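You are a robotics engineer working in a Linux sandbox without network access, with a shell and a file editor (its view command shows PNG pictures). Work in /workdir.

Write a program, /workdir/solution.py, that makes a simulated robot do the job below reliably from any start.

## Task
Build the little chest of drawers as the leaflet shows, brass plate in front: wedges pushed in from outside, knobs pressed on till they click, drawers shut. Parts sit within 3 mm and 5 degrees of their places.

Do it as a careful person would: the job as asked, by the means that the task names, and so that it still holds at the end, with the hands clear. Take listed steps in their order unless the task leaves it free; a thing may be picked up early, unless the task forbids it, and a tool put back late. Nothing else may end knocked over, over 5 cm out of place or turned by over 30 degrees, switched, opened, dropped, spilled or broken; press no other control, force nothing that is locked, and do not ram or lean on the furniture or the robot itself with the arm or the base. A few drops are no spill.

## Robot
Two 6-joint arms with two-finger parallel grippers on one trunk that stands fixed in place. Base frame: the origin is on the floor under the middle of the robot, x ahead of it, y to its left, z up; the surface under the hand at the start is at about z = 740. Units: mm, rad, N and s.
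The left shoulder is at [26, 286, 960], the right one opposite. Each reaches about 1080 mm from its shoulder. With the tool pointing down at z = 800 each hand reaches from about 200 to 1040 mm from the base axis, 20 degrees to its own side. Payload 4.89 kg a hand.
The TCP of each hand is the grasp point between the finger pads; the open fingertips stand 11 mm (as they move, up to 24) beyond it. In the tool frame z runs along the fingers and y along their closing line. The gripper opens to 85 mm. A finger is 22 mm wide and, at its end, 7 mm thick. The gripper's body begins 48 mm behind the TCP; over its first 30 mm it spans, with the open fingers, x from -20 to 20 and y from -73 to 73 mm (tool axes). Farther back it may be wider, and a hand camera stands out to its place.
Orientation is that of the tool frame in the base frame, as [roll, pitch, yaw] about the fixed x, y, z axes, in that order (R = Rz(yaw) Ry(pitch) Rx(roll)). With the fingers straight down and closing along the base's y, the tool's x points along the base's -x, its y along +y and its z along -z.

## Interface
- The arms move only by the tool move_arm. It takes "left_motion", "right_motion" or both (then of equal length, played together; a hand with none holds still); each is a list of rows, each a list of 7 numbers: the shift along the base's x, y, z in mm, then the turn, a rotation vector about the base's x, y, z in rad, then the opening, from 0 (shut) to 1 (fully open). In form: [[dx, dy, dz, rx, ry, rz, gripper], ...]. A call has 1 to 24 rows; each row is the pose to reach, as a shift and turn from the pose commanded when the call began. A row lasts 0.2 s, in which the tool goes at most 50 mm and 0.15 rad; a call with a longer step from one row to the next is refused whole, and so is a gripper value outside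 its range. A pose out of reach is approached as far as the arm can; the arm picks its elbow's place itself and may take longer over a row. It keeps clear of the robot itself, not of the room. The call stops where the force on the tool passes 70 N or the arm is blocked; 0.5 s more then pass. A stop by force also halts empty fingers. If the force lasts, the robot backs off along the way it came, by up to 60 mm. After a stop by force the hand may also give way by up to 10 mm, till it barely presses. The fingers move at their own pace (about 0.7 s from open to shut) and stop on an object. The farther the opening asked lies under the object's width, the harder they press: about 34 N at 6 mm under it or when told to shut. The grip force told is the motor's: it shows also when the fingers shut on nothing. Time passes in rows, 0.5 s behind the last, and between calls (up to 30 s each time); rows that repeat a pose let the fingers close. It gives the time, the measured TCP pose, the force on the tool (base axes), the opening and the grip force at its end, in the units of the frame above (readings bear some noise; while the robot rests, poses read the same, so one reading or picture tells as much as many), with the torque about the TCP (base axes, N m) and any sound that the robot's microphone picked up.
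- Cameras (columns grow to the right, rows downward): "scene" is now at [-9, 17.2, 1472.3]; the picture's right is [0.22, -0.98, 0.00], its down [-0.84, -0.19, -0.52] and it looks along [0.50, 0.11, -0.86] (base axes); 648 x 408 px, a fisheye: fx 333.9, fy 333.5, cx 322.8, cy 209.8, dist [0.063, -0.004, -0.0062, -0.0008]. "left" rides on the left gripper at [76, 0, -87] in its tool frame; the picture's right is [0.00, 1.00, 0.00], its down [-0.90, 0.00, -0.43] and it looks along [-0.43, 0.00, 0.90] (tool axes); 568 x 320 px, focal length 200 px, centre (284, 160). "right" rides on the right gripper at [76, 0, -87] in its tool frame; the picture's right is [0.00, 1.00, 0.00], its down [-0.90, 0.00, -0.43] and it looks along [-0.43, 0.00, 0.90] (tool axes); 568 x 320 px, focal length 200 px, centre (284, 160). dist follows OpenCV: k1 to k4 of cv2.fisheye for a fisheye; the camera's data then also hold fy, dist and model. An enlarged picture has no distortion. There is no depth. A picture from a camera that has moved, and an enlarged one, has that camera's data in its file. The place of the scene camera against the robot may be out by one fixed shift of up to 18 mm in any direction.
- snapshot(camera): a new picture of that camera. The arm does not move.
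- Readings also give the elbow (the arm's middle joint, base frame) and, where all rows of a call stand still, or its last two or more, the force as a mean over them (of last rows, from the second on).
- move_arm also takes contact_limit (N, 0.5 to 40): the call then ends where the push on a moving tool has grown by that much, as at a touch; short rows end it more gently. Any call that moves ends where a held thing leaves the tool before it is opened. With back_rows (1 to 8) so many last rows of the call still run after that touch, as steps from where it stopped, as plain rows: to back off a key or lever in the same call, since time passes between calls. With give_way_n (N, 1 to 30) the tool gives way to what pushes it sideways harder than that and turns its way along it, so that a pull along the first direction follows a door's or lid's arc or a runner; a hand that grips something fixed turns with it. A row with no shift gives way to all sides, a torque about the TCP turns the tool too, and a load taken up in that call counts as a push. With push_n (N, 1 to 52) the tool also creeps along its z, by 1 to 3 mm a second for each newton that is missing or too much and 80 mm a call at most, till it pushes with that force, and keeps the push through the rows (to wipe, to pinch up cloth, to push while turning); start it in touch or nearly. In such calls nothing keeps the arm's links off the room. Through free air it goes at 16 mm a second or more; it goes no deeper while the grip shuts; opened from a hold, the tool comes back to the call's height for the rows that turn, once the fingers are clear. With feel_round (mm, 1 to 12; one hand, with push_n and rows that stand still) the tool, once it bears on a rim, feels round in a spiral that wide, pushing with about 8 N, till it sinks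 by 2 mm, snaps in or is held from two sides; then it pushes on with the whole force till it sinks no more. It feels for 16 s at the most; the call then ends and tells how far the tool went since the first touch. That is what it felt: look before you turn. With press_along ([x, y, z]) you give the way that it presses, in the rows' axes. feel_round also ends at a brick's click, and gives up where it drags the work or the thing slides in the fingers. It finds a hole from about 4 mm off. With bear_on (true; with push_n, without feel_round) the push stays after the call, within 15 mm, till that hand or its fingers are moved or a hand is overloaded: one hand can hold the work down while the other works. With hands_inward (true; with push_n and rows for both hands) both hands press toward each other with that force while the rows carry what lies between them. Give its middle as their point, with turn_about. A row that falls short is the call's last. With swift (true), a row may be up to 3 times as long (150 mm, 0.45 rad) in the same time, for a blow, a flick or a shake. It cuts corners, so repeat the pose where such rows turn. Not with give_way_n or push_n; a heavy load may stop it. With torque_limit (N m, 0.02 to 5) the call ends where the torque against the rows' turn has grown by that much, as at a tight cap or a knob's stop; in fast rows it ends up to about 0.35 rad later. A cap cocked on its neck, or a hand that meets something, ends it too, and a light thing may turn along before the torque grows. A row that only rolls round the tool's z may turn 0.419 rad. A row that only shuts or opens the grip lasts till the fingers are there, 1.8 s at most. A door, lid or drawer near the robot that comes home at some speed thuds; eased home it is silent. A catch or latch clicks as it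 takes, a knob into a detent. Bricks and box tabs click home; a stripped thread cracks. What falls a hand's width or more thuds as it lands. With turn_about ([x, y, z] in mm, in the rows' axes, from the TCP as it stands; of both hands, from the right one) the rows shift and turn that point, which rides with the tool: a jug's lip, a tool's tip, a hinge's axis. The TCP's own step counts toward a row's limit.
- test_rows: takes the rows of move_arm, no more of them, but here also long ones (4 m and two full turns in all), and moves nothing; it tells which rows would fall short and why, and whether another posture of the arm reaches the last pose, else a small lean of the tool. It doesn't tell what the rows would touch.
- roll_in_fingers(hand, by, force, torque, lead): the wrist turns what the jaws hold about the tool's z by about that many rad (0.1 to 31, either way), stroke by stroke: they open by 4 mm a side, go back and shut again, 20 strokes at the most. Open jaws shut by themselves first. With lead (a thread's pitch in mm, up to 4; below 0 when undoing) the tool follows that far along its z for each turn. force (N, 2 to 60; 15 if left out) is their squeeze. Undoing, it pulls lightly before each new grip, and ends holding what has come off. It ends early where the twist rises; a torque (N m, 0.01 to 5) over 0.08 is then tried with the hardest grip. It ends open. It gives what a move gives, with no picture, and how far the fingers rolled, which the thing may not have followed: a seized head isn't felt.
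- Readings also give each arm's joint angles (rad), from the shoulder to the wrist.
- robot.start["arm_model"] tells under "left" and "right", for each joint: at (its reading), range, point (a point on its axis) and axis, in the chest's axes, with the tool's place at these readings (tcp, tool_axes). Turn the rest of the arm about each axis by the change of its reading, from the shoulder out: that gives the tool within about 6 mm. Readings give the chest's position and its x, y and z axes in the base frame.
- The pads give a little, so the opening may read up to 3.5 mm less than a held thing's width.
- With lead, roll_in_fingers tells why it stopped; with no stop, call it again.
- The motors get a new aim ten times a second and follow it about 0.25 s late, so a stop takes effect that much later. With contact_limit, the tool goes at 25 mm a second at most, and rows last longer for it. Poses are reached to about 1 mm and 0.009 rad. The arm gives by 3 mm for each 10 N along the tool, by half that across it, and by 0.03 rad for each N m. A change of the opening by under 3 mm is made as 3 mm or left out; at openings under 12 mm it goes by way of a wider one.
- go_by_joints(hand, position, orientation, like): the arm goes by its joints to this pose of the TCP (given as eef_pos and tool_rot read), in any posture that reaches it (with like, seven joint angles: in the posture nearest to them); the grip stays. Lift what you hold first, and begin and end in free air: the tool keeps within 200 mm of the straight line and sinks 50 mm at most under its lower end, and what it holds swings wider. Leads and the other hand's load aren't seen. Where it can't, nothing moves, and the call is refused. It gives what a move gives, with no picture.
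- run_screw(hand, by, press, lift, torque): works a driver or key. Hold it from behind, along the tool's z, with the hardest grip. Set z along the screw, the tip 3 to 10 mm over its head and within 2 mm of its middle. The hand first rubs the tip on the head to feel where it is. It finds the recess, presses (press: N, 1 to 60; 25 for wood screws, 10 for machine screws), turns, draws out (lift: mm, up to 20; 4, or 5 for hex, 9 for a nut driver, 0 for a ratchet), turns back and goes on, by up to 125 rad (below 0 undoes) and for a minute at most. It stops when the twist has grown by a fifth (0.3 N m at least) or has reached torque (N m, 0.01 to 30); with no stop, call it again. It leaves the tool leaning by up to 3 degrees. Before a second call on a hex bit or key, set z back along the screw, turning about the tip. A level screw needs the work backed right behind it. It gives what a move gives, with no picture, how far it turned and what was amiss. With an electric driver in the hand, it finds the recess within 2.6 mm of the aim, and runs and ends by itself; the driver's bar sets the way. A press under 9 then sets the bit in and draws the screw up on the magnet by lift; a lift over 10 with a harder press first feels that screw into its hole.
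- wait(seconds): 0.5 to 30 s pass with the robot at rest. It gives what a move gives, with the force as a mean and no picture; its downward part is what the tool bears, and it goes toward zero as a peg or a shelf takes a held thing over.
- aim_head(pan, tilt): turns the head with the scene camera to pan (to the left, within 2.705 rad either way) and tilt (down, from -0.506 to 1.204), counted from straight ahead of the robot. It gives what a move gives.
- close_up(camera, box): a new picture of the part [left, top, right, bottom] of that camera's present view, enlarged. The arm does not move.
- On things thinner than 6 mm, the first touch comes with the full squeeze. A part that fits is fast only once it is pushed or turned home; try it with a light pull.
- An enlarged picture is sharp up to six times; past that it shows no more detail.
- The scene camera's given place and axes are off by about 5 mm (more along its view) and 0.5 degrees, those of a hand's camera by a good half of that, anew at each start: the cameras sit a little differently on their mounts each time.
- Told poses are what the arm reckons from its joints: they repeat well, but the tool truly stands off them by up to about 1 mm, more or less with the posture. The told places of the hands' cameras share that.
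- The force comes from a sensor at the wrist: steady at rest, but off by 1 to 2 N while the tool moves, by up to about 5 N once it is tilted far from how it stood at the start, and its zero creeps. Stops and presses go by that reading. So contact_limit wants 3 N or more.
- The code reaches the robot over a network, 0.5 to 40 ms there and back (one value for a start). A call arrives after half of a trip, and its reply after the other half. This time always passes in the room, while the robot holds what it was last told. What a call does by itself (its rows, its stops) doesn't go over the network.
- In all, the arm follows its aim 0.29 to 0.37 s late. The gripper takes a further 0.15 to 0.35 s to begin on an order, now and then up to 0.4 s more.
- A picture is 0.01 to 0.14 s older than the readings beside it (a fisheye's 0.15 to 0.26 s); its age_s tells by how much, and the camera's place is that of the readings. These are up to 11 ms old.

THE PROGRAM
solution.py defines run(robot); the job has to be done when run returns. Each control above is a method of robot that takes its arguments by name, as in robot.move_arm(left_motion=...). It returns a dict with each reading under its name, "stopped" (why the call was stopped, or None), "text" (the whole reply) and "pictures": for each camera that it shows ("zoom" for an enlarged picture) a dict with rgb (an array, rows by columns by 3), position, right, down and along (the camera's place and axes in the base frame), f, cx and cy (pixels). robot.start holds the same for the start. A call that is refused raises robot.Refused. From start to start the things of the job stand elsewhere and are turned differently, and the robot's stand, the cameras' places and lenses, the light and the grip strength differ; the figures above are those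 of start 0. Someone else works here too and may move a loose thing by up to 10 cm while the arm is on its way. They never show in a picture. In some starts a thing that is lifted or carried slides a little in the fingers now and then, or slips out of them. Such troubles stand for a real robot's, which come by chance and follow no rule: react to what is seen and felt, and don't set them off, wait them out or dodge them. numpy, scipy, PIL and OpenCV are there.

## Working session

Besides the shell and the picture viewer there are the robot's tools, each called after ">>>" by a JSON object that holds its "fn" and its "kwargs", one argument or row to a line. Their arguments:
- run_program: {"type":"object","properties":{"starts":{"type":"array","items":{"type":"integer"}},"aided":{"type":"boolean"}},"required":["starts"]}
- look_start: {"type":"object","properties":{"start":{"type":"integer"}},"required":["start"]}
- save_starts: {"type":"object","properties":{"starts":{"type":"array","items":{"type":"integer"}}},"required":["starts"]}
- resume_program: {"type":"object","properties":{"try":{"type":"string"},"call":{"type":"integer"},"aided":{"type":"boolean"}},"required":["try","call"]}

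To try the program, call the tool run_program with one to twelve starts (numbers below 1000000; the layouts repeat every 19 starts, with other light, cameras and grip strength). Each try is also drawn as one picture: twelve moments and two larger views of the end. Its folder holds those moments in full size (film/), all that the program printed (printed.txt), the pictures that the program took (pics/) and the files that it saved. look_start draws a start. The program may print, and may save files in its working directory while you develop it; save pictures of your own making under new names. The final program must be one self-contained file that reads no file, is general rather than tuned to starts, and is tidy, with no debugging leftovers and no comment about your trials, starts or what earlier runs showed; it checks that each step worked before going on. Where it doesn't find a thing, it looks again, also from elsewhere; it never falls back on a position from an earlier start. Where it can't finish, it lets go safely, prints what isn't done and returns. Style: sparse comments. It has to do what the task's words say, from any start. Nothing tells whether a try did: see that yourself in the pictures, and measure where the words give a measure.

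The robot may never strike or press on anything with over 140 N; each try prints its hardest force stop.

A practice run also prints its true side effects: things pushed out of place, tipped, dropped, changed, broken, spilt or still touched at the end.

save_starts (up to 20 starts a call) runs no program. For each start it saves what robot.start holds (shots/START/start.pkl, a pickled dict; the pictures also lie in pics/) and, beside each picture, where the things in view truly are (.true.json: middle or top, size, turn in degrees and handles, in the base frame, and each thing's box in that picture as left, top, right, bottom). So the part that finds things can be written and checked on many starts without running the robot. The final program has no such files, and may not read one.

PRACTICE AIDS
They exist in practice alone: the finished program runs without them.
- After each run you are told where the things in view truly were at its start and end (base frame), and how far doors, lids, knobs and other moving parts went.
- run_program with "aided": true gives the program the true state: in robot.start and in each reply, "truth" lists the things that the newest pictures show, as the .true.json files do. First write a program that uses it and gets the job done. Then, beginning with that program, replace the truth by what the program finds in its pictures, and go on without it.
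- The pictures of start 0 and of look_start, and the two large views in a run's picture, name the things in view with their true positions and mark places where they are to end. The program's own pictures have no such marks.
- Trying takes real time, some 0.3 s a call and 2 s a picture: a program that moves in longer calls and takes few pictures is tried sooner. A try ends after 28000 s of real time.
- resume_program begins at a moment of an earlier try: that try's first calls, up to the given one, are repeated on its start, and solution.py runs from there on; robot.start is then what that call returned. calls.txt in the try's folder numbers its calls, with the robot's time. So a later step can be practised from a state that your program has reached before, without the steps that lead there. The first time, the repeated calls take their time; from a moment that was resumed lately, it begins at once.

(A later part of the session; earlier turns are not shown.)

```bash
cd /workdir; cat src/f_arm.py src/g_hand.py
```

```text
# ---------------------------------------------------------------- the arms

SPAN = 85.0
UPPER_ARM, FOREARM, WRIST_OFFSET, WRIST_LINK, TOOL_LENGTH = 425.0, 392.0, 134.0, 100.0, 242.0
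TRUNK = Body([box((-300, 180), both(560), (0, 800)), box((-200, 70), both(120), (0, 1550))])
PALM = Body([box(both(20), both(40), (-140, -48))])


def fingertip(opening):
    """How far the fingertips stand beyond the tool point."""
    return np.interp(opening, (0, 13, 30, 51, 60, 73, 85), (24.1, 24.7, 23.7, 20.9, 19.0, 15.4, 11.2))


@functools.lru_cache(None)
def gripper(least, most):
    """The room that the gripper takes at all openings between the two."""
    tip, inner, outer = fingertip(least), least / 2, most / 2
    solids = [hull(box(both(20), both(outer + 22), (tip - 45,)), box(both(20), both(max(outer + 30, 48)), (tip - 62,)),
                   box(both(20), both(62 + outer / 4), (-78,))),
              hull(ring(40, -78, 8), ring(48, -95, 8), ring(48, -140, 8)),
              hull(box((35,), both(24), (-122, -98)), box((97,), both(24), (-77,)), box((108,), both(24), (-101, -122)))]
    for side in (1, -1):
        solids += [box(both(11), (side * inner, side * (outer + 7)), (tip - 8, tip)),
                   box(both(11), (side * inner, side * (outer + 13.5)), (tip - 36, tip - 7.5)),
                   hull(box(both(11), (side * inner, side * (outer + 13.5)), (tip - 32,)),
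                        box(both(15), (side * inner, side * (outer + 30)), (tip - 43, tip - 56)))]
    return Body(solids)


@functools.lru_cache(None)
def fingers(opening):
    return Body(gripper(opening, opening).solids[3:])


class Posture:
    """The elbow-up posture of an arm for one tool pose or an array of them."""

    def __init__(self, shoulder, tools):
        side, along = np.sign(shoulder[1]), tools[..., :3, 2]
        self.shoulder, self.tools = shoulder, tools
        self.wrist = tools[..., :3, 3] - TOOL_LENGTH * along
        x, y = np.moveaxis(self.wrist - shoulder, -1, 0)[:2]
        pan = np.arctan2(y, x) + side * np.arcsin(WRIST_OFFSET / np.maximum(np.hypot(x, y), WRIST_OFFSET))
        self.outward = side * np.stack([-np.sin(pan), np.cos(pan), 0 * pan], -1)
        self.link = side * unit(np.cross(along, self.outward))
        self.line = self.wrist - WRIST_LINK * self.link + WRIST_OFFSET * self.outward - shoulder
        self.spare = UPPER_ARM + FOREARM - np.linalg.norm(self.line, axis=-1)
        self.roll = np.degrees(np.arctan2((self.link * tools[..., :3, 1]).sum(-1), -(self.link * tools[..., :3, 0]).sum(-1)))
        self.tilt = np.degrees(np.arccos(np.clip(-along[..., 2], -1, 1)))
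        self.possible = (self.spare > 10) & (self.spare < 600) & (np.abs(self.roll) < 168) & (self.tilt < 66)

    def strain(self):
        cost = 3 * np.exp(-self.spare.clip(0) / 35) + 0.2 * (self.roll / 120) ** 2 + (self.roll / 165) ** 10
        return np.where(self.possible, cost, np.inf)

    def arm_balls(self):
        """Centres and radii of balls that cover the arm down to the gripper."""
        length = np.linalg.norm(self.line)
        ahead = (UPPER_ARM ** 2 - FOREARM ** 2 + length ** 2) / (2 * length)
        up = np.sign(self.shoulder[1]) * unit(np.cross(self.line, self.outward))
        elbow = self.shoulder + self.line * ahead / length + up * np.sqrt(max(UPPER_ARM ** 2 - ahead ** 2, 0))
        end, inward, along = self.shoulder + self.line, -WRIST_OFFSET * self.outward, self.tools[:3, 2]
        links = [(self.shoulder + inward, elbow + inward, 70, 8), (elbow + inward, elbow, 70, 3), (elbow, end, 52, 9),
                 (end - 0.1 * inward, end + inward, 50, 5), (end + inward - 20 * self.link, self.wrist, 50, 4),
                 (self.wrist - 20 * along, self.wrist + 100 * along, 48, 5)]
        return np.vstack([np.c_[np.linspace(a, b, count), np.full(count, radius)] for a, b, radius, count in links])

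    def balls(self, opening):
        hand = np.array([(0, 0, -105, 50), (0, 0, -62, 32), (80, 0, -99, 38), (48, 0, -110, 28)]
                        + [ball for y in (1, -1) for ball in ((0, y * 46, -62, 32), (0, y * (opening / 2 + 14), -25, 26),
                                                              (0, y * (opening / 2 + 5), 8, 20))], float)
        return np.vstack([self.arm_balls(), np.c_[place(self.tools, hand[:, :3]), hand[:, 3]]])


def ball_gap(some, others):
    return (cdist(some[:, :3], others[:, :3]) - some[:, 3:] - others[:, 3]).min()


def straight(a, b, length=45.0, angle=7.5):
    """Poses from a, left out, to b, in steps of at most that length and angle."""
    distance, degrees = gap_between(a, b)
    count, step = int(max(distance / length, degrees / angle)) + 1, step_between(a, b)
    return [moved(a, step * (i + 1) / count) for i in range(count)]


class Room:
    """The free room for one hand among the things, the table, the wall behind it and the other arm."""
    ENOUGH = 20.0

    def __init__(self, hand, table, things, other_arm=None):
        self.hand, self.table, self.other_arm = hand, table, other_arm
        self.clouds = [place(pose, shape.cloud).T.astype(np.float32) for shape, pose in things]
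        self.bounds = np.array([(*place(pose, shape.middle), shape.radius) for shape, pose in things]).reshape(-1, 4)

    def near(self, point, reach):
        close = np.linalg.norm(self.bounds[:, :3] - point, axis=1) < self.bounds[:, 3] + reach
        return np.hstack([self.clouds[i] for i in np.flatnonzero(close)] + [np.zeros((3, 0), np.float32)])

    def body_gap(self, body, pose, enough=ENOUGH):
        back = inv(pose).astype(np.float32)
        points = back[:3, :3] @ self.near(place(pose, body.middle), body.radius + enough) + back[:3, 3:]
        return body.gap_to(points, min(enough, place(pose, body.corners)[:, 2].min() - TABLE + 1.1))

    def tightness(self, body, pose):
        """A cost that grows as the body comes near to the things."""
        back = inv(pose).astype(np.float32)
        points = back[:3, :3] @ self.near(place(pose, body.middle), body.radius + 6) + back[:3, 3:]
        return 1.5 * np.exp(1 - body.gap_to(points, 6) / 1.5)

    def arm_gap(self, tool):
        """The arm's least gap, less a margin for what the balls leave out."""
        posture = Posture(self.hand.shoulder, tool)
        if not posture.possible:
            return -np.inf
        balls = posture.balls(SPAN / 2)
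        wrist = balls[17:-10]
        gaps = [(wrist[:, 2] - wrist[:, 3]).min() - TABLE - 15, -(TRUNK.depth(balls[17:, :3]) + balls[17:, 3]).max() - 10]
        if self.table is not None:
            gaps.append((self.table.high[1] - place(inv(self.table.pose), balls[:, :3])[:, 1] - balls[:, 3]).min())
        if self.other_arm is not None:
            gaps.append(ball_gap(balls, self.other_arm) - 5)
        points = self.near(posture.wrist, 200).T[::6]
        if len(points):
            gaps.append((cdist(wrist[:, :3], points).min(1) - wrist[:, 3]).min() - 8)
        return min(gaps)

    def gap(self, tool, body, load=None):
        return min(self.body_gap(body, tool), self.arm_gap(tool), self.body_gap(load[0], tool @ load[1]) if load else np.inf)

    def clears(self, tool, body):
        return self.body_gap(body, tool, 1.6) > 1.5 and self.arm_gap(tool) > 1.5

    def swing(self, a, b):
        """Poses from a to b on a straight line, the tool turning as the wrist's joints do."""
        rolls = [Posture(self.hand.shoulder, pose).roll for pose in (a, b)]
        poses = [a]
        for share in np.linspace(0, 1, 2 + int(max(abs(rolls[1] - rolls[0]), gap_between(a, b)[1]) / 25))[1:]:
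            pose = a + share * (b - a)
            along = unit(pose[:3, 2])
            across = unit(np.cross(along, X))
            pose[:3, :3] = np.c_[np.cross(across, along), across, along]
            poses.append(pose @ turn(Z, np.interp(share, (0, 1), rolls) - Posture(self.hand.shoulder, pose).roll))
        path, last, travelled = [], a, 0.0
        fine = [pose for p, q in zip(poses, poses[1:]) for pose in straight(p, q, 10, 1.7)]
        for before, pose in zip([a] + fine, fine):
            if np.any(np.array(gap_between(last, pose)) > (48, 8.3)):
                path.append(before)
                last = before
        return path + [b]

    def path(self, a, b, body, load=None):
        """A free way from a to b that rises no higher than it must."""
        ends = min(self.gap(a, body, load), self.gap(b, body, load))
        for need, height, pull in itertools.product((np.clip(ends - 1, 8, 14), 4), (0, 30, 60, 100, 150, 210, 280), (0, 90, 200)):
            level = max(a[2, 3], b[2, 3]) + height
            tops = [shift(*(pull * unit((self.hand.shoulder - pose[:3, 3]) * (1, 1, 0)))) @ raised(pose, level - pose[2, 3])
                    for pose in (a, b)]
            if not Posture(self.hand.shoulder, np.array(tops)).possible.all():
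                continue
            middle = self.swing(*tops)
            if all(self.gap(pose, body, load) > need for pose in middle[:-1] + tops):
                legs = straight(a, tops[0], 24), straight(tops[1], b, 24)
                if all(self.gap(pose, body, load) > min(ends - 1, need, 6) for pose in legs[0] + legs[1]):
                    return straight(a, tops[0]) + middle + straight(tops[1], b)
        raise Failed(f'no free way for the {self.hand.name} hand')


class Link:
    """The robot and its latest readings."""

    def __init__(self, robot):
        self.robot, self.readings, self.rested, self.clicks = robot, robot.start, True, 0

    def call(self, name, **arguments):
        count_call()
        try:
            reply = getattr(self.robot, name)(**arguments)
        except self.robot.Refused as refusal:
            raise Failed(f'the robot refused: {refusal}') from None
        truly(reply, name)
        self.clicks += any(line.startswith('heard') and ('snap' in line or 'click' in line) for line in reply['text'].splitlines())
        if 'left_eef_pos' in reply:
            self.readings = {key: value for key, value in reply.items() if key not in ('pictures', 'truth')}
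            self.rested = name == 'wait'
        return reply

    def rest(self):
        """Lets the arms creep to their end, so that the readings go with the next picture."""
        if not self.rested:
            self.call('wait', seconds=0.6)

    def close_up(self, camera, box):
        return self.call('close_up', camera=camera, box=[int(round(edge)) for edge in box])['pictures']['zoom']


class Head:
    """The head's camera, whose told place is put right by what the hands see."""
    DOUBT = np.array([12, 12, 5, 0.008, 0.008, 0.008])

    def __init__(self, link):
        self.link, self.view, self.rise, self.error, self.anchors = link, None, 0.0, np.zeros(6), {}

    def look(self):
        self.link.call('aim_head', pan=0.0, tilt=0.9)
        self.link.rest()
        self.view = View(stitched([self.link.close_up('scene', (left, top, left + 190, top + 190))
                                   for left in (138, 318) for top in (25, 205)]))
        self.view.colours = Colours(self.view, table_tint(self.view.rgb))
        return self.amend(self.error)

    def amend(self, error):
        self.error, self.view.pose = error, moved(raised(self.view.told, self.rise), error)
        return self.view

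    def learn(self, things):
        """Learns from the things that are sure, and shifts the others to match."""
        seen = [thing for thing in things if thing.pixel is not None]
        self.anchors.update({thing: np.r_[thing.pixel, thing.middle] for thing in seen if thing.sure})
        pairs = np.reshape(list(self.anchors.values()), (-1, 5))

        def misses(error):
            return np.r_[error / self.DOUBT, (self.amend(error).project(pairs[:, 2:]) - pairs[:, :2]).ravel()]

        self.amend(least_squares(misses, self.error, x_scale=self.DOUBT, loss='soft_l1', f_scale=2.0).x)
        for thing in seen:
            if not thing.sure:
                thing.pose = shift(*self.view.on_plane(thing.pixel, thing.middle[2]) - thing.middle) @ thing.pose


class Hand:
    def __init__(self, link, name):
        start = link.robot.start
        self.link, self.name = link, name
        self.shoulder = np.add(start['chest position'], start['arm_model'][name]['point'][0])
        self.berth = shift(360, np.sign(self.shoulder[1]) * 450, 1100) @ pointing()
        self.camera = View(start['pictures'][name])
        self.mount = inv(self.pose) @ self.camera.told
        self.lens, self.tint = None, None
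        self.aim, self.opening = self.pose, SPAN
        self.thing, self.grip, self.hold, self.source = None, None, None, None
        self.way_out, self.mishaps = None, collections.Counter()

    def reading(self, name):
        return np.array(self.link.readings[f'{self.name}_{name}'], float)

    @property
    def pose(self):
        pose = shift(*self.reading('eef_pos'))
        pose[:3, :3] = Rotation.from_euler('xyz', self.reading('tool_rot')).as_matrix()
        return pose

    @property
    def width(self):
        return float(self.reading('grip_width'))

    @property
    def body(self):
        width = round(self.width if self.thing else self.opening)
        return gripper(width, width)

    @property
    def load(self):
        return (self.thing.shape, self.grip) if self.thing else None

    def balls(self):
        return Posture(self.shoulder, self.pose).balls(self.width)

    def holds(self):
        return self.width > 2.5

    def follow(self, poses, opening=None, loaded=False, **options):
        """Moves through the poses; tells whether a touch ended the move."""
        self.opening = self.opening if opening is None else opening
        for first in range(0, len(poses), 20):
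            part = poses[first:first + 20]
            rows = [[*map(float, step_between(self.aim, pose)), float(np.clip(self.opening / SPAN, 0, 1))] for pose in part]
            reply = self.link.call('move_arm', **{f'{self.name}_motion': rows}, **options)
            heard(reply)
            astray = gap_between(self.pose, part[-1])[0] > (25 if loaded else 6)
            self.aim = self.pose if reply['stopped'] or astray or 'push_n' in options else part[-1]
            if self.thing and (not self.holds() or 'left the tool' in (reply['stopped'] or '')):
                raise Failed(f'the {self.thing.kind} slipped out of the {self.name} hand')
            if options and (reply['stopped'] or astray):
                return True
            if reply['stopped'] or astray:
                raise Failed(f"the {self.name} hand was stopped: {reply['stopped'] or 'it fell short'}")
        return False

    def glide(self, pose, opening=None, pace=24.0, **options):
        return self.follow(straight(self.aim, pose, pace) + [pose], opening, **options)

    def corrected(self, pose):
        """The aim that takes out the arm's present lag on the way to the pose."""
        return moved(pose, step_between(self.pose, self.aim))

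    def settle(self, pose, tolerance=0.45, **options):
        if self.glide(pose, **options):
            raise Failed(f'the {self.name} hand met something on its way')
        for _ in range(3):
            distance, angle = gap_between(self.pose, pose)
            if distance < tolerance and angle < 0.2:
                break
            self.follow([self.corrected(pose)] * 2)

    def withdraw(self):
        """Leaves a tight place, or one at which the hand presses."""
        if self.way_out is not None:
            pose, self.way_out = self.way_out, None
            self.glide(pose, pace=10, loaded=True)
            self.aim = self.aim if gap_between(self.aim, self.pose)[0] < 3 else self.pose

    def feel_in(self, start, end, force, nudges, tolerance=3.5):
        """Goes from start to end, with one nudge after the other where it meets a rim; tells whether it got there."""
        for k, nudge in enumerate(nudges):
            self.settle(nudge @ start, **({} if k else {'contact_limit': 10}))
            self.glide(self.corrected(nudge @ end), pace=3, contact_limit=force)
            note('   feel', step_between(nudge @ end, self.pose)[:3], self.reading('ft_force'))
            if gap_between(self.pose, nudge @ end)[0] < tolerance:
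                return True
        return False

    def press(self, direction, force, depth):
        """Pushes on by up to the depth till it meets that force, then gives way till it barely presses."""
        free = self.reading('ft_force')
        self.glide(shift(*depth * direction) @ self.aim, pace=1.2, contact_limit=force)
        for _ in range(4):
            load = (free - self.reading('ft_force')) @ direction
            note('   press', load)
            if load < 2.5:
                break
            self.follow([shift(*-direction * load / 4.5) @ self.aim], loaded=True)
        self.aim = self.pose

    def set_fingers(self, opening):
        self.follow([self.aim], opening)

    def equip(self, view, tool):
        """Notes in the view what the hand itself hides."""
        view.blockers = [(fingers(round(self.width)), tool, 0.3), (PALM, tool, 0.0)]
        return view

    def imagined(self, tool):
        """The camera's view from that tool pose, with no picture in it."""
        view = copy.copy(self.camera)
        view.pose = tool @ self.mount
        return self.equip(view, tool)

    def look(self, points=None):
        """A picture, enlarged to the points if there are any."""
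        self.link.rest()
        if points is None:
            picture = self.link.call('snapshot', camera=self.name)['pictures'][self.name]
        else:
            pixels, size = self.imagined(self.pose).project(points), self.camera.size
            box = np.clip([pixels.min(0) - 3, pixels.max(0) + 3], 0, size)
            half = np.maximum((box[1] - box[0]) / 2, size / 11)
            middle = np.clip(box.mean(0), half, size - half)
            picture = self.link.close_up(self.name, np.r_[middle - half, middle + half])
        view = View({**picture, 'position': place(self.pose, self.mount[:3, 3])}, LEVEL if self.lens is None else self.lens)
        if self.tint is None:
            self.tint = table_tint(view.rgb)
        view.colours = Colours(view, self.tint)
        return self.equip(view, self.pose)
```

```bash
cd /workdir; cat src/h_grasp.py; sed -n 1,230p src/i_crew.py
```

```text
# ---------------------------------------------------------------- grasps

class Hold:
    """A way to pinch a part: along an axis through a point, which lies so deep in the pads and so far off their middle."""

    def __init__(self, point, axis, width, depths, slides=(0,), play=10.0, cost=0.0):
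        self.width, self.opening = width, min(width + play, SPAN)
        self.body = gripper(round(width + 3.2, 1), self.opening)
        self.tips = box(both(11), both(width / 2), (fingertip(width),))
        grips, costs = [], []
        for closing, angle in itertools.product((axis, -axis), range(0, 360, 5)):
            along = place(turn(axis, angle), np.roll(np.abs(axis), 1))
            frame = shift(*point)
            frame[:3, :3] = np.c_[np.cross(closing, along), closing, along]
            for depth, slide in itertools.product(depths, slides):
                grips.append(frame @ shift(-slide, 0, depth - fingertip(width)))
                costs.append(cost + 0.2 * abs(depth - depths[0]) + 0.05 * abs(slide))
        self.grips, self.costs = np.array(grips), np.array(costs)


SIDE_HOLDS = [Hold((0, 0, 102), X, 12, (14, 9)), Hold((0, 0, 100), Y, 36, (4, 1, -2), (0, -4, 4), cost=4)]
HOLDS = {
    'plinth': [Hold((x, -1, 0), X, 51.4, (6,), play=5.6) for x in both(32)],
    'rack': [Hold((x, 0, 0), X, 46.6, (6,), play=6.3) for x in both(30)],
    'knob block': [Hold((0, 0, -6), axis, 68, (6,), (0, -12, 12), play=9) for axis in (X, Y)],
    'left side': SIDE_HOLDS,
    'right side': SIDE_HOLDS,
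    'partition': [Hold((0, 0, 70), X, 12, (12, 7)), Hold((0, 0, 68), Y, 80, (4, 1, -2), (0, -4, 4), cost=4)],
    'back': [Hold((x, 0, 71), Y, 6, (12, 7, 3), play=10, cost=0.02 * abs(abs(x) - 32)) for x in (*both(22), *both(32), *both(43))],
    'cover': [Hold((0, 0, 24), Y, 16, (9, 6, 3), play=14)],
    'wedge': [Hold((-15, 0, 7), Y, 14, (2, 3.5, 0.5), (0, -3, 3, -5, 5)), Hold((0, 0, 4), X, 43.9, (1, -1), cost=1)],
    'shelf': [Hold((0, -27, 4), X, 58.3, (3.3, 2.3, 1.3, 0.3), play=9),
              Hold((0, 0, 4), X, 58.3, (3.3,), cost=0.3), Hold((0, 0, 4), Y, 80, (3.3,), cost=2)],
    'drawer': [Hold((0, -27, 24), X, 50.9, (8, 3, 0), play=9), Hold((0, 0, 21), X, 50.9, (6, 0), cost=0.3),
               Hold((0, 27, 24), X, 50.9, (6, 0), cost=1), Hold((0, 0, 18), Y, 80, (3, -3), cost=2)],
    'knob': [Hold((0, 0, 12.5), X, 15, (7, 5.5, 4, 2.5), (0, -2, 2, -4, 4, -6, 6), play=8),
             Hold((0, 0, 12.5), X, 15, (1.6, 1.1), (0, 1.4, 2.2, 2.8), play=8, cost=1.3),
             Hold((0, 0, 5), Z, 26, (5, 3), (0, -3, 3, -6, 6), play=7, cost=1)],
}

# Turns that leave a part as it was.
ALIKE = collections.defaultdict(lambda: [LEVEL], {
    'partition': [LEVEL, turn(Z, 180)], 'back': [LEVEL, turn(Z, 180)], 'cover': [LEVEL, turn(Z, 180)],
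    'shelf': [a @ b for a in (LEVEL, turn(Z, 180)) for b in (LEVEL, shift(z=8) @ turn(Y, 180))],
    'knob': [turn(Z, angle) for angle in range(0, 360, 15)],
})

# How a part goes in. How far short of home it meets the chest, is surely inside, and is let go;
# the lean of the tool towards the chest; the play above its bed; the force that tells of a rim.
Fitting = collections.namedtuple('Fitting', 'run inside short lean play force')
FITTINGS = {
    **dict.fromkeys(('left side', 'right side', 'partition'), Fitting(13, -1.5, 0, 0, 0, 16)),
    'back': Fitting(86, -1.5, 0, 0, 0, 16), 'cover': Fitting(33, -1.5, 0, 0, 0, 20), 'wedge': Fitting(30, 13, 13, 15, 1.2, 6),
    'shelf': Fitting(80, 69, 38, 10, 0.35, 6), 'drawer': Fitting(90, 69, 42, 20, 0.35, 6), 'knob': Fitting(8, 1.5, 0, 40, 0, 5),
}
# Where the fingertips push a part home.
FACES = {'wedge': (-21.9, 0, 6.5), 'shelf': (0, -40, 4), 'drawer': (0, -40, 12), 'knob': (0, 0, 18)}
HOVER = 45.0
FIRM = 12.0

Plan = collections.namedtuple('Plan', 'hand thing hold grip alike goal cost')


def backed(tool, distance):
    return tool @ shift(z=-distance)


def grasp_plan(scene, hands, things, goals, way=-Z, lean=0, run=0, goal_costs=0.0):
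    """The cheapest way for one of the hands to take one of the things and bring it to one of the goals, or None.

    Going in at a goal takes a run along the way."""
    kind, goals, options = things[0].kind, np.array(goals), []
    for hand, hold in itertools.product(hands, HOLDS[kind]):
        puts = Posture(hand.shoulder, goals[:, None] @ hold.grips)
        if way[2] < -0.5:
            off = puts.tilt / 25
        else:
            off = np.degrees(np.arccos(np.clip(puts.tools[..., :3, 2] @ pointing(heading_of(way), lean)[:3, 2], -1, 1))) / 12
        camera_ahead = puts.tools[..., :3, 0] @ (way * (1, 1, 0)) > 0.1
        put_costs = puts.strain() + np.where(off < 3, off ** 2, np.inf) + (1 + lean / 8) * camera_ahead
        put_costs += np.reshape(goal_costs, (-1, 1))
        usable = np.flatnonzero(np.isfinite(put_costs.min(0)))
        for thing in things:
            picks = Posture(hand.shoulder, (thing.pose @ np.array(ALIKE[kind]))[:, None] @ hold.grips[usable])
            pick_costs = picks.strain() + (picks.tilt / 45) ** 2 + 2 * hand.mishaps[kind]
            pick_costs[(picks.tools[..., 2, :3] @ hold.tips.T).min(-1) + picks.tools[..., 2, 3] < TABLE + 0.5] = np.inf
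            totals = hold.costs[usable] + pick_costs.min(0) + put_costs[:, usable].min(0)
            options += [(totals[k], hand, thing, hold, usable[k], pick_costs[:, k], put_costs[:, usable[k]])
                        for k in np.flatnonzero(np.isfinite(totals))]

    @functools.lru_cache(None)
    def room(hand, *without):
        other = hands[hand is hands[0]]
        return Room(hand, scene.table, scene.besides(*without), Posture(other.shoulder, other.berth).balls(SPAN))

    @functools.lru_cache(None)
    def can_put(hand, thing, hold, i, goal):
        passing = [goals[goal], *straight(goals[goal], shift(*-way * (run + 20)) @ goals[goal], 20)]
        tools = [pose @ hold.grips[i] for pose in passing] + [backed(goals[goal] @ hold.grips[i], 30)]
        return (all(room(hand, thing, *scene.riders(thing)).clears(tool, hold.body) for tool in tools)
                and (not run or all(room(hand, thing, *scene.all('plinth')).body_gap(thing.shape, pose, 2) > 1 for pose in passing)))

    def can_pick(hand, thing, hold, i, alike):
        tool = thing.pose @ ALIKE[kind][alike] @ hold.grips[i]
        return all(room(hand).clears(pose, hold.body) for pose in (tool, backed(tool, 15), backed(tool, HOVER), raised(tool, 30), raised(tool, 70)))

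    def first(costs, most, fits):
        return next((k for k in np.argsort(costs)[:most] if np.isfinite(costs[k]) and fits(k)), None)

    best = None
    for total, hand, thing, hold, i, pick_costs, put_costs in sorted(options, key=lambda option: option[0])[:2000]:
        if best and total > best.cost - 0.5:
            break
        goal = first(put_costs, 3, functools.partial(can_put, hand, thing, hold, i))
        alike = None if goal is None else first(pick_costs, 12, functools.partial(can_pick, hand, thing, hold, i))
        if alike is not None:
            ends = thing.pose @ ALIKE[kind][alike], goals[goal]
            cost = hold.costs[i] + pick_costs[alike] + put_costs[goal] + sum(
                room(hand, thing, *scene.riders(thing)).tightness(hold.body, end @ hold.grips[i]) for end in ends)
            if not best or cost < best.cost:
                best = Plan(hand, thing, hold, hold.grips[i], ALIKE[kind][alike], goal, cost)
    return best


def distances(thing, spots, heading, *areas):
    """How far the thing is from rectangles (middle, half size) laid at each of the spots."""
    points = place(thing.pose, thing.shape.points[::1 + len(thing.shape.points) // 100])
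    local = place(turn(Z, -heading), points[None] - spots[:, None])[..., :2]
    return [np.linalg.norm((np.abs(local - middle) - half).clip(0), axis=2).min(1) for middle, half in areas]


def best_site(scene, hands):
    """Where the chest stands with its front towards the robot and room to work, and the parts that are in the way there."""
    chest = scene.all('plinth')[0]
    spots = box(np.arange(500, 800, 12), np.arange(-160, 340, 12), (TABLE + 18,))
    tools = [(0, shift(-90, 0, 115) @ pointing(0, 15)), (0, shift(64, 0, 180) @ pointing(90)),
             (1, shift(90, 0, 115) @ pointing(180, 15)), (1, shift(-32, -70, 30) @ pointing(90, 42)),
             (1, shift(-32, -90, 80) @ pointing(90, 10))]
    upright = [shift(x, 0, 30) @ pointing(heading) for x in both(32) for heading in both(90)]
    best = np.inf, None, []
    for heading in np.arange(min(heading_of(scene.table.pose[:3, 0]), -90) - 10, -64, 7.5):
        sites = np.array([shift(*spot) for spot in spots]) @ turn(Z, heading)
        cost = 0.002 * np.linalg.norm(spots - chest.pose[:3, 3], axis=1)
        cost += sum(Posture(hands[side].shoulder, sites @ tool).strain() for side, tool in tools)
        cost += np.min([Posture(hand.shoulder, chest.pose @ grip).strain() + Posture(hand.shoulder, sites @ grip).strain()
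                        for hand in hands for grip in upright], axis=0)
        for corners, least in ((box(both(96), both(56), (0,)), 25), (box(both(60), (-140,), (0,)), -200)):
            margin = scene.table.margin(spots[:, None] + place(turn(Z, heading), corners)).min(1)
            cost += np.where(margin > least, 2 * np.exp(-margin.clip(-40) / 40), np.inf)
        hindrances = {}
        for thing in scene.things:
            if thing is not chest:
                beside, ahead = distances(thing, spots, heading, ((0, 0), (96, 56)), ((0, -120), (65, 65)))
                weight, reach = {'leaflet': (5, 45), 'cover': (2, 20)}.get(thing.kind, (4, 25))
                hindrance = np.where(beside > 10, weight * np.exp(-beside / reach), np.inf)
                hindrance += {'cover': 0, 'drawer': 2, 'wedge': 0.5}.get(thing.kind, 6) * np.exp(-ahead / 15)
                if thing.kind in ('drawer', 'wedge', 'shelf', 'cover'):
                    hindrances[thing] = hindrance
                    hindrance = hindrance.clip(max=3)
                cost += hindrance
        i = cost.argmin()
        if cost[i] < best[0]:
            best = cost[i], sites[i], [thing for thing, hindrance in hindrances.items() if hindrance[i] > 3]
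    note('site', best[0], [t.kind for t in best[2]])
    if best[1] is None:
        raise Failed('there is no room for the chest')
    return best[1:]

# ---------------------------------------------------------------- the crew

TROUBLES = Failed, ValueError, cv2.error


def swollen(thing, margin):
    """Corners of the thing's box, grown sideways."""
    corners = place(thing.pose, thing.shape.corners)
    return (corners[:, None] + box(both(margin), both(margin), (0,))).reshape(-1, 3)


def nudges(frame, way):
    """Small shifts across a way that is given in the frame's axes, the first of them none."""
    steps = np.array([(0, 0), (0, 1), (0, -1), (1, 0), (-1, 0), (1, 1), (-1, -1), (1, -1), (-1, 1)])
    return [shift(*step) for step in 1.1 * steps @ frame[:3, :3].T[np.abs(way) < 0.5]]


class Crew:
    """Both hands and the head: getting about, looking and handling."""

    def __init__(self, robot):
        self.link = Link(robot)
        self.head = Head(self.link)
        self.hands = [Hand(self.link, name) for name in ('left', 'right')]
        self.scene = Scene()
        self.lost_at, self.streak, self.slid = None, 0, set()

    @property
    def chest(self):
        if not self.scene.all('plinth'):
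            raise Failed('the plinth is not to be seen')
        return self.scene.all('plinth')[0]

    def other(self, hand):
        return self.hands[hand is self.hands[0]]

    def forget(self, thing):
        self.scene.things.remove(thing)
        self.lost_at = thing.middle
        return Failed(f'the {thing.kind} is not where it was')

    # ---- getting about

    def room(self, hand, *without):
        return Room(hand, self.scene.table, self.scene.besides(*without), self.other(hand).balls())

    def room_beside(self, hand, passing):
        """The room that is left for the hand while the other one passes through the poses."""
        other = self.other(hand)
        busy = np.vstack([Posture(other.shoulder, pose).balls(other.width + 10) for pose in passing + [other.pose]])
        held = [(other.thing.shape, other.pose @ other.grip)] if other.thing else []
        return Room(hand, self.scene.table, self.scene.besides() + held, busy)

    def route(self, hand, pose, opening=None):
        widths = sorted(round(width) for width in (hand.width, hand.width if opening is None else opening))
        return self.room(hand).path(hand.aim, pose, gripper(*widths), hand.load) + [pose]

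    def travel(self, hand, pose, opening=None):
        hand.follow(self.route(hand, pose, opening), opening)

    def park(self, hand):
        if gap_between(hand.pose, hand.berth)[0] > 10:
            self.travel(hand, hand.berth)

    def make_way(self, hand):
        try:
            self.park(self.other(hand))
        except Failed:
            self.park(hand)
            self.park(self.other(hand))

    def park_both(self):
        self.make_way(self.hands[0])
        self.park(self.hands[0])

    # ---- looking

    def overview(self):
        """Brings what is known up to date from the head's camera; returns the things found anew."""
        self.park_both()
        head, scene, known = self.head, self.scene, list(self.scene.things)
        view = head.look()
        if scene.table is None:
            rough = Scene(Table(view))
            rough.find_leaflet(view)
            for pose in rough.search(view, 'plinth', rise=15):
                fit = Fit([view], SHAPES['plinth'], pose, leeway((30, 30, 30), (0, 0, 2)), search=False)
                head.rise = TABLE + 18 - fit.pose[2, 3]
            scene.table = Table(head.amend(head.error))
        scene.review(view)
        scene.discover(view)
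        for thing in scene.things:
            if thing not in known:
                thing.pixel = view.project(thing.middle)
        for thing in known:
            if thing not in scene.things:
                head.anchors.pop(thing, None)
                self.lost_at = thing.middle
        show('overview', view, scene.besides())
        note('missing', {k: scene.missing(k) for k in scene.wanted if scene.missing(k)}, 'gone', [t.kind for t in known if t not in scene.things])
        head.learn(scene.things)
        return [thing for thing in scene.things if thing not in known]

    def viewpoint(self, hand, point, heading, tilt, distance):
        """A free tool pose near the one wished for from which the camera sees the point."""
        room = self.room(hand)
        for farther, lean, aside in itertools.product((0, 50), (tilt, tilt - 15, tilt + 15), (0, 20, -20, 45, -45)):
            tool = pointing(heading + aside, lean)
            sight = place(tool @ turn(Y, -17), Z)
            tool = shift(*(point - (distance + farther) * sight - place(tool, hand.mount[:3, 3]))) @ tool
            if room.gap(tool, hand.body) > 15 and Posture(hand.shoulder, tool).strain() < 2:
                return tool
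        return None

    def visit(self, point, tilt, distance, heading=None):
        """Takes an empty hand to look at the point; returns that hand, or None."""
        for hand in sorted(self.hands, key=lambda hand: np.linalg.norm(point - hand.shoulder)):
            if not hand.thing:
                self.make_way(hand)
                tool = self.viewpoint(hand, point, heading_of(point - hand.shoulder) if heading is None else heading, tilt, distance)
                if tool is not None:
                    with contextlib.suppress(Failed):
                        self.travel(hand, tool)
                        return hand
        return None

    def confirm(self, thing):
        """Keeps a thing that the head has found only if a hand sees it too."""
        hand = self.visit(thing.middle, 5, 240 + thing.shape.radius)
        if hand is None:
            self.scene.things.remove(thing)
        else:
            with contextlib.suppress(Failed):
                self.inspect(hand, thing)

    def hunt(self):
        """Looks with the hands' cameras for what is missing, first round where something was lost."""
        scene, spots = self.scene, box(np.arange(300, 1000, 170), np.arange(-510, 600, 170), (TABLE,))
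        hints = [self.lost_at, *(block.middle for block in scene.all('knob block') if scene.missing('knob')), (600, 0)]
        centre = next(np.r_[hint[:2], TABLE] for hint in hints if hint is not None)
        spots = sorted(spots[scene.table.margin(spots) > -30], key=lambda spot: np.linalg.norm(spot - centre))
        for spot, heading in [(centre, heading + 25 * self.streak) for heading in (-25, -115, 65)] + [(spot, None) for spot in spots]:
            if not any(scene.missing(kind) > 0 for kind in COLOUR if kind != 'leaflet'):
                return
            hand = self.visit(spot, 5, 300, heading)
            if hand:
                view = hand.look(spot + box(both(115), both(115), (0,)))
                scene.discover(view)
                show('hunt', view, scene.besides())

    def calibrate(self, hand):
        """Finds how the hand's camera sits on its mount, from several views of the plinth."""
        self.make_way(hand)
        chest, sightings = self.chest, []
        for aside, tilt, distance in ((0, 5, 290), (-95, 15, 230), (0, 30, 220), (95, 15, 230)):
            tool = self.viewpoint(hand, chest.middle, heading_of(chest.middle - hand.shoulder) + aside, tilt, distance)
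            if tool is None:
                continue
            self.travel(hand, tool)
            slack = 10 if self.head.anchors else 28
            view = hand.look(swollen(chest, slack + 5))
            fit = Fit([view], chest.shape, chest.pose, leeway((slack, slack, 10), (1, 1, 3)), self.scene.besides(chest))
            show('calibrate', view, [(chest.shape, fit.pose)])
            if self.scene.sureness(view, chest, fit) < 0.5:
                raise self.forget(chest)
            if not chest.sure:
                chest.pose, chest.sure = shift(*(fit.pose - chest.pose)[:2, 3]) @ chest.pose, True
                self.head.learn(self.scene.things)
            sightings.append((view, fit))
        if len(sightings) < 2:
            raise Failed(f'the {hand.name} hand cannot get a view of the plinth')
        lens, pose, discord = calibrated(sightings, [2.5, 2.5, 5, 0.005, 0.005, 0.005], TABLE + 18)
        note('lens', hand.name, len(sightings), step_between(LEVEL, lens) * [1, 1, 1, 57, 57, 57], pose[:3, 3], discord)
        if discord > 8:
            raise self.forget(chest)
        hand.lens, chest.pose = lens, pose
        self.head.learn(self.scene.things)
        self.scene.table = Table(self.head.view)

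    def inspect(self, hand, thing):
        """Takes the poses of the thing and its neighbours from the hand's camera."""
        slack = 7 if self.head.anchors or thing.sure else 26
        view = hand.look(swollen(thing, slack + 23))
        spin = (0.3, 0.3, 0 if thing.kind == 'knob' and thing.pose[2, 2] > 0.9 else 8)
        fit = Fit([view], thing.shape, thing.pose, leeway((slack, slack, 1.5), spin), self.scene.besides(thing))
        note('  inspect', thing.kind, self.scene.sureness(view, thing, fit), fit.count, step_between(thing.pose, fit.pose) * [1, 1, 1, 57, 57, 57])
        if self.scene.sureness(view, thing, fit) < 0.4:
            show('lost ' + thing.kind, view, self.scene.besides())
            self.scene.mirages += [] if thing.sure else [(thing.kind, thing.middle)]
            raise self.forget(thing)
        self.scene.move(thing, fit.pose)
        thing.sure = True
        self.head.learn(self.scene.things)
        self.scene.touch_up(view, thing)
        show('inspect ' + thing.kind, view, self.scene.besides())

    def watch(self, hand, passing, thing, rank=0):
        """Takes the hand to where its camera best adds to what the other one sees of a part."""
        worker, room, chest = self.other(hand), self.room_beside(hand, passing), self.chest
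        shape, pose = thing.shape, worker.pose @ worker.grip if worker.thing else thing.pose
        point, options = place(pose, shape.middle) - 0.3 * shape.radius * Z, []
        own = edge_slopes(worker.imagined(worker.pose), shape, pose, self.scene.besides(thing))
        for heading, (tilt, above), distance in itertools.product(range(0, 360, 20), ((10, 10), (30, 5), (45, 0)), (230, 310)):
            tool = pointing(heading, tilt)
            sight = place(tool @ turn(Y, -25 - above), Z)
            tool = shift(*(point - distance * sight - place(tool, hand.mount[:3, 3]))) @ tool
            strain = Posture(hand.shoulder, tool).strain()
            if strain < 2.5 and room.gap(tool, hand.body) > 18:
                view = hand.imagined(tool)
                view.blockers.append((worker.body, worker.pose, 0.0))
                part = edge_slopes(view, shape, pose, self.scene.besides(thing))
                base = edge_slopes(view, SHAPES['plinth'], chest.pose, self.scene.besides(chest, thing) + [(shape, pose)])
                if len(part) >= 35:
                    options.append((np.log([doubt_left(np.vstack([own, part])), doubt_left(base)]) @ (0.5, 0.25) + 0.15 * strain, tool))
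        note('  watch', len(options), np.array(sorted(option[0] for option in options)[:3]))
        tools = [tool for _, tool in sorted(options, key=lambda option: option[0])[:7]]
        for tool in np.roll(tools, -rank, axis=0):
            with contextlib.suppress(Failed):
                return self.travel(hand, tool)
        self.park(hand)

    def measure(self, hand, thing, slot, shifts, turns, frame, slides=(None, None)):
        """Takes the poses of a part and of the chest, either of which may have slid so far, from the hands' pictures.

        Tells whether the other hand saw the part."""
        chest, views = self.chest, {}
        near, around = place(chest.pose @ slot, thing.shape.corners), place(chest.pose, chest.shape.points)
        points = np.vstack([place(thing.pose, thing.shape.corners), near, around[cdist(around, near).min(1) < 45]])
        for k, eye in enumerate((hand, self.other(hand))):
```

```bash
cd /workdir; sed -n 231,460p src/i_crew.py
```

```text
            view = eye.imagined(eye.pose)
            if k == 0 or view.shows(points).mean() > 0.6 and np.linalg.norm(view.eye - thing.middle) < 400:
                views[k] = eye.look(points)
                views[k].blockers.append((self.other(eye).body, self.other(eye).pose, 0.0))
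        pair, rest, fits = (thing, chest), self.scene.besides(thing, chest), {}
        guesses, close, discord = [thing.pose, chest.pose], leeway((3, 3, 3), (1, 1, 1)), leeway((3, 3, 3), (0.4, 0.4, 0.4))
        for i, wide in ((1, leeway((14, 14, 3), (0.5, 0.5, 4))), (0, leeway(np.maximum(shifts, 3), np.maximum(turns, 1), frame))):
            others = rest + [(pair[1 - i].shape, pair[1 - i].pose)]
            for k in sorted(views, reverse=True):
                starts = [pair[i].pose] + ([] if slides[i] is None or (1, i) in fits else [shift(*slides[i]) @ pair[i].pose])
                fit = max((Fit([views[k]], pair[i].shape, start, close if (1, i) in fits else wide, others) for start in starts),
                          key=lambda fit: fit.match)
                note('   fit', pair[i].kind, k, fit.count, self.scene.sureness(views[k], pair[i], fit, others))
                if fit.count >= 25 and self.scene.sureness(views[k], pair[i], fit, others) > 0.45:
                    fits[k, i], pair[i].pose = fit, fit.pose
            if (0, i) not in fits and (1, i) not in fits:
                for k in views: show(f'lost {pair[i].kind} {k}', views[k], [(one.shape, one.pose) for one in pair])
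                raise Failed(f'the {pair[i].kind} is not to be seen')
        spreads = [leeway(shifts, turns, frame), leeway((14, 14, 1), (0.2, 0.2, 4))]
        poses = reconciled(fits, guesses, spreads, discord)
        fits = {(k, i): Fit([views[k]], pair[i].shape, poses[k, i], close, rest + [(pair[1 - i].shape, poses[k, 1 - i])], search=False)
                for k, i in fits}
        poses = reconciled(fits, guesses, spreads, discord)
        thing.pose, chest.pose, chest.pixel, chest.sure = poses[0, 0], poses[0, 1], None, True
        note('  measure', (step_between(guesses[0], thing.pose) * [1, 1, 1, 57, 57, 57]).round(1), step_between(guesses[1], chest.pose)[:3].round(1), step_between(poses[0, 0], poses[1, 0])[:3].round(1))
        for k in views: show(f'{thing.kind} {k}', views[k], [(pair[i].shape, poses[k, i]) for i in (0, 1)])
        return (1, 0) in fits

    def examine(self, hand, slot, slid=None):
        """Measures how the fingers hold their part; tells whether the other hand saw it."""
        self.link.rest()
        thing, slack = hand.thing, 1 + min(self.streak, 2)
        swing = 7 * slack + 8 * (thing.shape.radius < 30)
        for slides in ((-12 * Z, slid), (None, None), (None, None)):
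            before = thing.pose = hand.pose @ hand.grip
            seen = self.measure(hand, thing, slot, (5 + 4 * slack, 1, 5 + 4 * slack), (0.8, swing, 0.8), hand.pose, slides)
            # The hand's own camera alone cannot tell how far off a knob is.
            if not seen and thing.kind == 'knob':
                thing.pose = before
            hand.grip = inv(hand.pose) @ thing.pose
            if np.all(np.array(gap_between(before, thing.pose)) < 4):
                break
        return seen

    # ---- handling

    def grasp(self, plan):
        hand, thing, hold = plan.hand, plan.thing, plan.hold
        note('take', thing.kind, hand.name, plan.cost, thing.pose[:3, 3])
        self.make_way(hand)
        hand.mishaps[thing.kind] += 1
        self.travel(hand, backed(thing.pose @ plan.alike @ plan.grip, HOVER), hold.opening)
        hand.mishaps[thing.kind] -= 1
        self.inspect(hand, thing)
        tool = thing.pose @ plan.alike @ plan.grip
        if self.room(hand).body_gap(hold.body, tool) < 0.3:
            raise Failed(f'the fingers have no room at the {thing.kind}')
        hand.hold, hand.way_out, thing.pixel = hold, backed(tool, HOVER), None
        hand.settle(backed(tool, 22), 0.6)
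        hand.glide(hand.corrected(tool), pace=5, contact_limit=6)
        note('  at grasp', step_between(tool, hand.pose)[:3], hand.reading('ft_force'))
        if gap_between(hand.pose, tool)[0] > 2.5:
            hand.mishaps[thing.kind] += 1
            raise self.forget(thing)
        hand.set_fingers(0)
        note('  width', hand.width, hand.reading('ft_force'))
        if not hand.holds() or not -4.5 < hand.width - hold.width < 3.5:
            hand.set_fingers(hold.opening)
            hand.mishaps[thing.kind] += 1
            raise self.forget(thing)
        hand.grip = shift(*place(inv(hand.pose), tool[:3, 3]) * (1, 0, 1)) @ inv(plan.grip)
        hand.thing, hand.source, hand.way_out = thing, thing.pose @ plan.alike, None
        self.scene.remove(thing)

    def take(self, plan):
        self.grasp(plan)
        plan.hand.glide(raised(plan.hand.aim, 30), pace=10)

    def let_go(self, hand):
        thing, thing.pose = hand.thing, hand.pose @ hand.grip
        hand.thing, hand.way_out = None, backed(hand.aim, HOVER)
        self.scene.add(thing)
        hand.set_fingers(hand.hold.opening)
        hand.withdraw()

    def set_down(self, hand, pose):
        thing, tool = hand.thing, pose @ inv(hand.grip)
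        self.make_way(hand)
        self.travel(hand, raised(tool, 25))
        hand.way_out = hand.aim
        in_seat = any(kind == thing.kind and gap_between(holder.pose @ seat, pose)[0] < 10
                      for holder in self.scene.things for kind, seat in SEATS.get(holder.kind, []))
        hand.feel_in(raised(tool, 25), raised(tool, -2), 6, nudges(pose, Z) if in_seat else [LEVEL], 6.5)
        note('  down', (hand.pose @ hand.grip)[2, 3] - pose[2, 3], hand.reading('ft_force'))
        self.let_go(hand)
        thing.pose = pose
        self.inspect(hand, thing)

    def bring(self, plan, pose):
        """Carries a thing to the pose; the rack or the block is slid there, once at most, with what stands in it."""
        hand, thing = plan.hand, plan.thing
        if thing.kind not in SEATS:
            self.take(plan)
            return self.set_down(hand, pose)
        riders = {part: inv(thing.pose) @ part.pose for part in self.scene.riders(thing)}
        self.grasp(plan)
        self.slid.add(thing.kind)
        try:
            hand.follow(straight(hand.aim, pose @ inv(hand.grip), 4, 2), contact_limit=15)
            note('  dragged', step_between(pose, hand.pose @ hand.grip) * [1, 1, 1, 57, 57, 57], hand.reading('ft_force'))
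        finally:
            self.let_go(hand)
            for part, seat in riders.items():
                part.pose, part.pixel = thing.pose @ seat, None
        self.inspect(hand, thing)

    def carry(self, thing, pose):
        plan = grasp_plan(self.scene, self.hands, [thing], [pose])
        if plan is None:
            raise Failed(f'there is no way to move the {thing.kind}')
        self.bring(plan, pose)

    def free_spots(self, thing, site):
        """A few spots on the table with room round them, clear of the chest's site and within reach of both hands."""
        spots = box(np.arange(330, 800, 15), np.arange(-400, 400, 15), (TABLE,))
        spots = spots[self.scene.table.margin(spots) > thing.shape.radius + 20]
        taken = self.scene.besides(thing) + [(SHAPES['cover'], site @ shift(y=y)) for y in (0, -110)]
        points = np.vstack([place(pose, shape.cloud[::8]) for shape, pose in taken] + [self.scene.clutter(self.head.view)])
        room = cdist(spots[:, :2], points[:, :2]).min(1) - thing.shape.radius
        reach = np.max([np.linalg.norm((spots - hand.shoulder)[:, :2], axis=1) for hand in self.hands], axis=0)
        cost = 4 * np.exp(-room / 30) + np.exp((reach - 860) / 50) + 0.002 * np.linalg.norm(spots - thing.middle, axis=1)
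        chosen = []
        for i in np.argsort(cost):
            if room[i] > 8 and len(chosen) < 2 and all(np.linalg.norm(spots[i] - spot) > 90 for spot in chosen):
                chosen.append(spots[i])
        if not chosen:
            raise Failed(f'there is no room for the {thing.kind}')
        return chosen

    def other_poses(self, thing):
        """Lists of poses to which the thing might be brought, the easiest list first."""
        middle = shift(*thing.middle[:2])
        if thing.kind not in SEATS:
            spots = self.free_spots(thing, self.chest.pose)
            rests = [inv(middle) @ thing.pose] + [resting(thing.shape, rest) for rest in RESTS.get(thing.kind, [])[:3]]
            return [[shift(*spot[:2]) @ turn(Z, heading) @ rest for spot in spots for heading in range(0, 360, 30)] for rest in rests]
        room = Room(None, None, self.scene.besides(thing, *self.scene.riders(thing)))
        steps = [np.zeros(3)] + [place(turn(Z, heading), 34 * X) for heading in range(0, 360, 45)]
        poses = [shift(*step) @ middle @ turn(Z, angle) @ inv(middle) @ thing.pose for step in steps for angle in (0, -12, 12, -22, 22)]
        poses = [pose for pose in poses[1:] if self.scene.table.margin(place(pose, thing.shape.corners)).min() > 5
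                 and all(room.body_gap(thing.shape, raised(one, 6), 6) > 4 for one in straight(thing.pose, pose, 12))]
        return [poses] if poses and thing.kind not in self.slid else []

    def rearrange(self, mover, cost_of, limit):
        """Brings the mover to where the cost is lowest, if that and the move stay under the limit; tells whether it did."""
        home = mover.pose
        if grasp_plan(self.scene, self.hands, [mover], [home]) is None:
            return False
        for poses in self.other_poses(mover):
            costs = []
            for pose in poses:
                self.scene.move(mover, pose)
                costs.append(cost_of())
            self.scene.move(mover, home)
            plan = grasp_plan(self.scene, self.hands, [mover], poses, goal_costs=costs)
            note('  rearrange', mover.kind, limit, min(costs), plan and plan.cost)
            if plan and plan.cost < limit:
                self.bring(plan, poses[plan.goal])
                return True
            if plan:
                break
        return False

    def ease(self, thing, judge, limit):
        """Moves the thing, the rack that it stands in, or the block that crowds it, for a plan cheaper than the limit."""
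        def cost_of_plan():
            plan = judge([thing])
            return plan.cost if plan else np.inf

        def crowding():
            return 8 * np.exp(block.shape.depth(place(inv(block.pose) @ thing.pose, thing.shape.cloud)).max() / 15)

        for holder in self.scene.things:
            if thing in self.scene.riders(holder):
                return self.rearrange(holder, cost_of_plan, limit)
        for block in self.scene.all('knob block'):
            if crowding() > 4 and self.rearrange(block, crowding, limit):
                return True
        return self.rearrange(thing, cost_of_plan, limit)

    def eased_plan(self, things, judge):
        """The judge's plan for one of the things, after up to two moves that make it easier."""
        for moves in range(3):
            plan = judge(things)
            limit = plan.cost - 1 if plan else np.inf
            if limit < 4.5 or moves == 2 or not any(self.ease(thing, judge, limit) for thing in things):
                return plan

    def steady(self, hand, passing):
        """Holds the chest down by its handle, clear of the other hand's poses; tells whether there was room for that."""
        top, room, options = self.chest.pose @ shift(z=HEIGHT + 34), self.room_beside(hand, passing), []
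        for heading, tilt, spin in itertools.product(range(0, 360, 30), (0, 20, 35, 48), range(0, 360, 90)):
            tool = pointing(heading, tilt) @ turn(Z, spin)
            tips = place(tool, box(both(11), both(7), (fingertip(0),)))
            tool = shift(*top[:3, 3] - tips[tips[:, 2] < tips[:, 2].min() + 0.1].mean(0)) @ tool
            posture = Posture(hand.shoulder, tool)
            if posture.possible:
                crowding = 8 * np.exp(-ball_gap(posture.balls(0), room.other_arm) / 25)
                options.append((posture.strain() + (tilt / 30) ** 2 + crowding, tool))
        free = (tool for _, tool in sorted(options, key=lambda option: option[0]) if room.gap(raised(tool, 8), gripper(0, 0)) > 6)
        for tool in itertools.islice(free, 6):
            try:
                path = self.route(hand, raised(tool, 18), 0)
            except Failed:
                continue
            hand.follow(path, 0)
            hand.way_out = raised(tool, 30)
            hand.glide(raised(tool, -8), pace=4, contact_limit=6)
            if hand.pose[2, 3] < tool[2, 3] - 6:
                raise Failed('the fingers did not meet the handle')
            hand.follow([hand.aim] * 12, push_n=32, press_along=[0.0, 0.0, -1.0], bear_on=True)
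            note('  steady', step_between(tool, hand.pose)[:3], hand.reading('ft_force'), Posture(hand.shoulder, tool).tilt)
            return True
        note('  NO STEADY')
        return False
```

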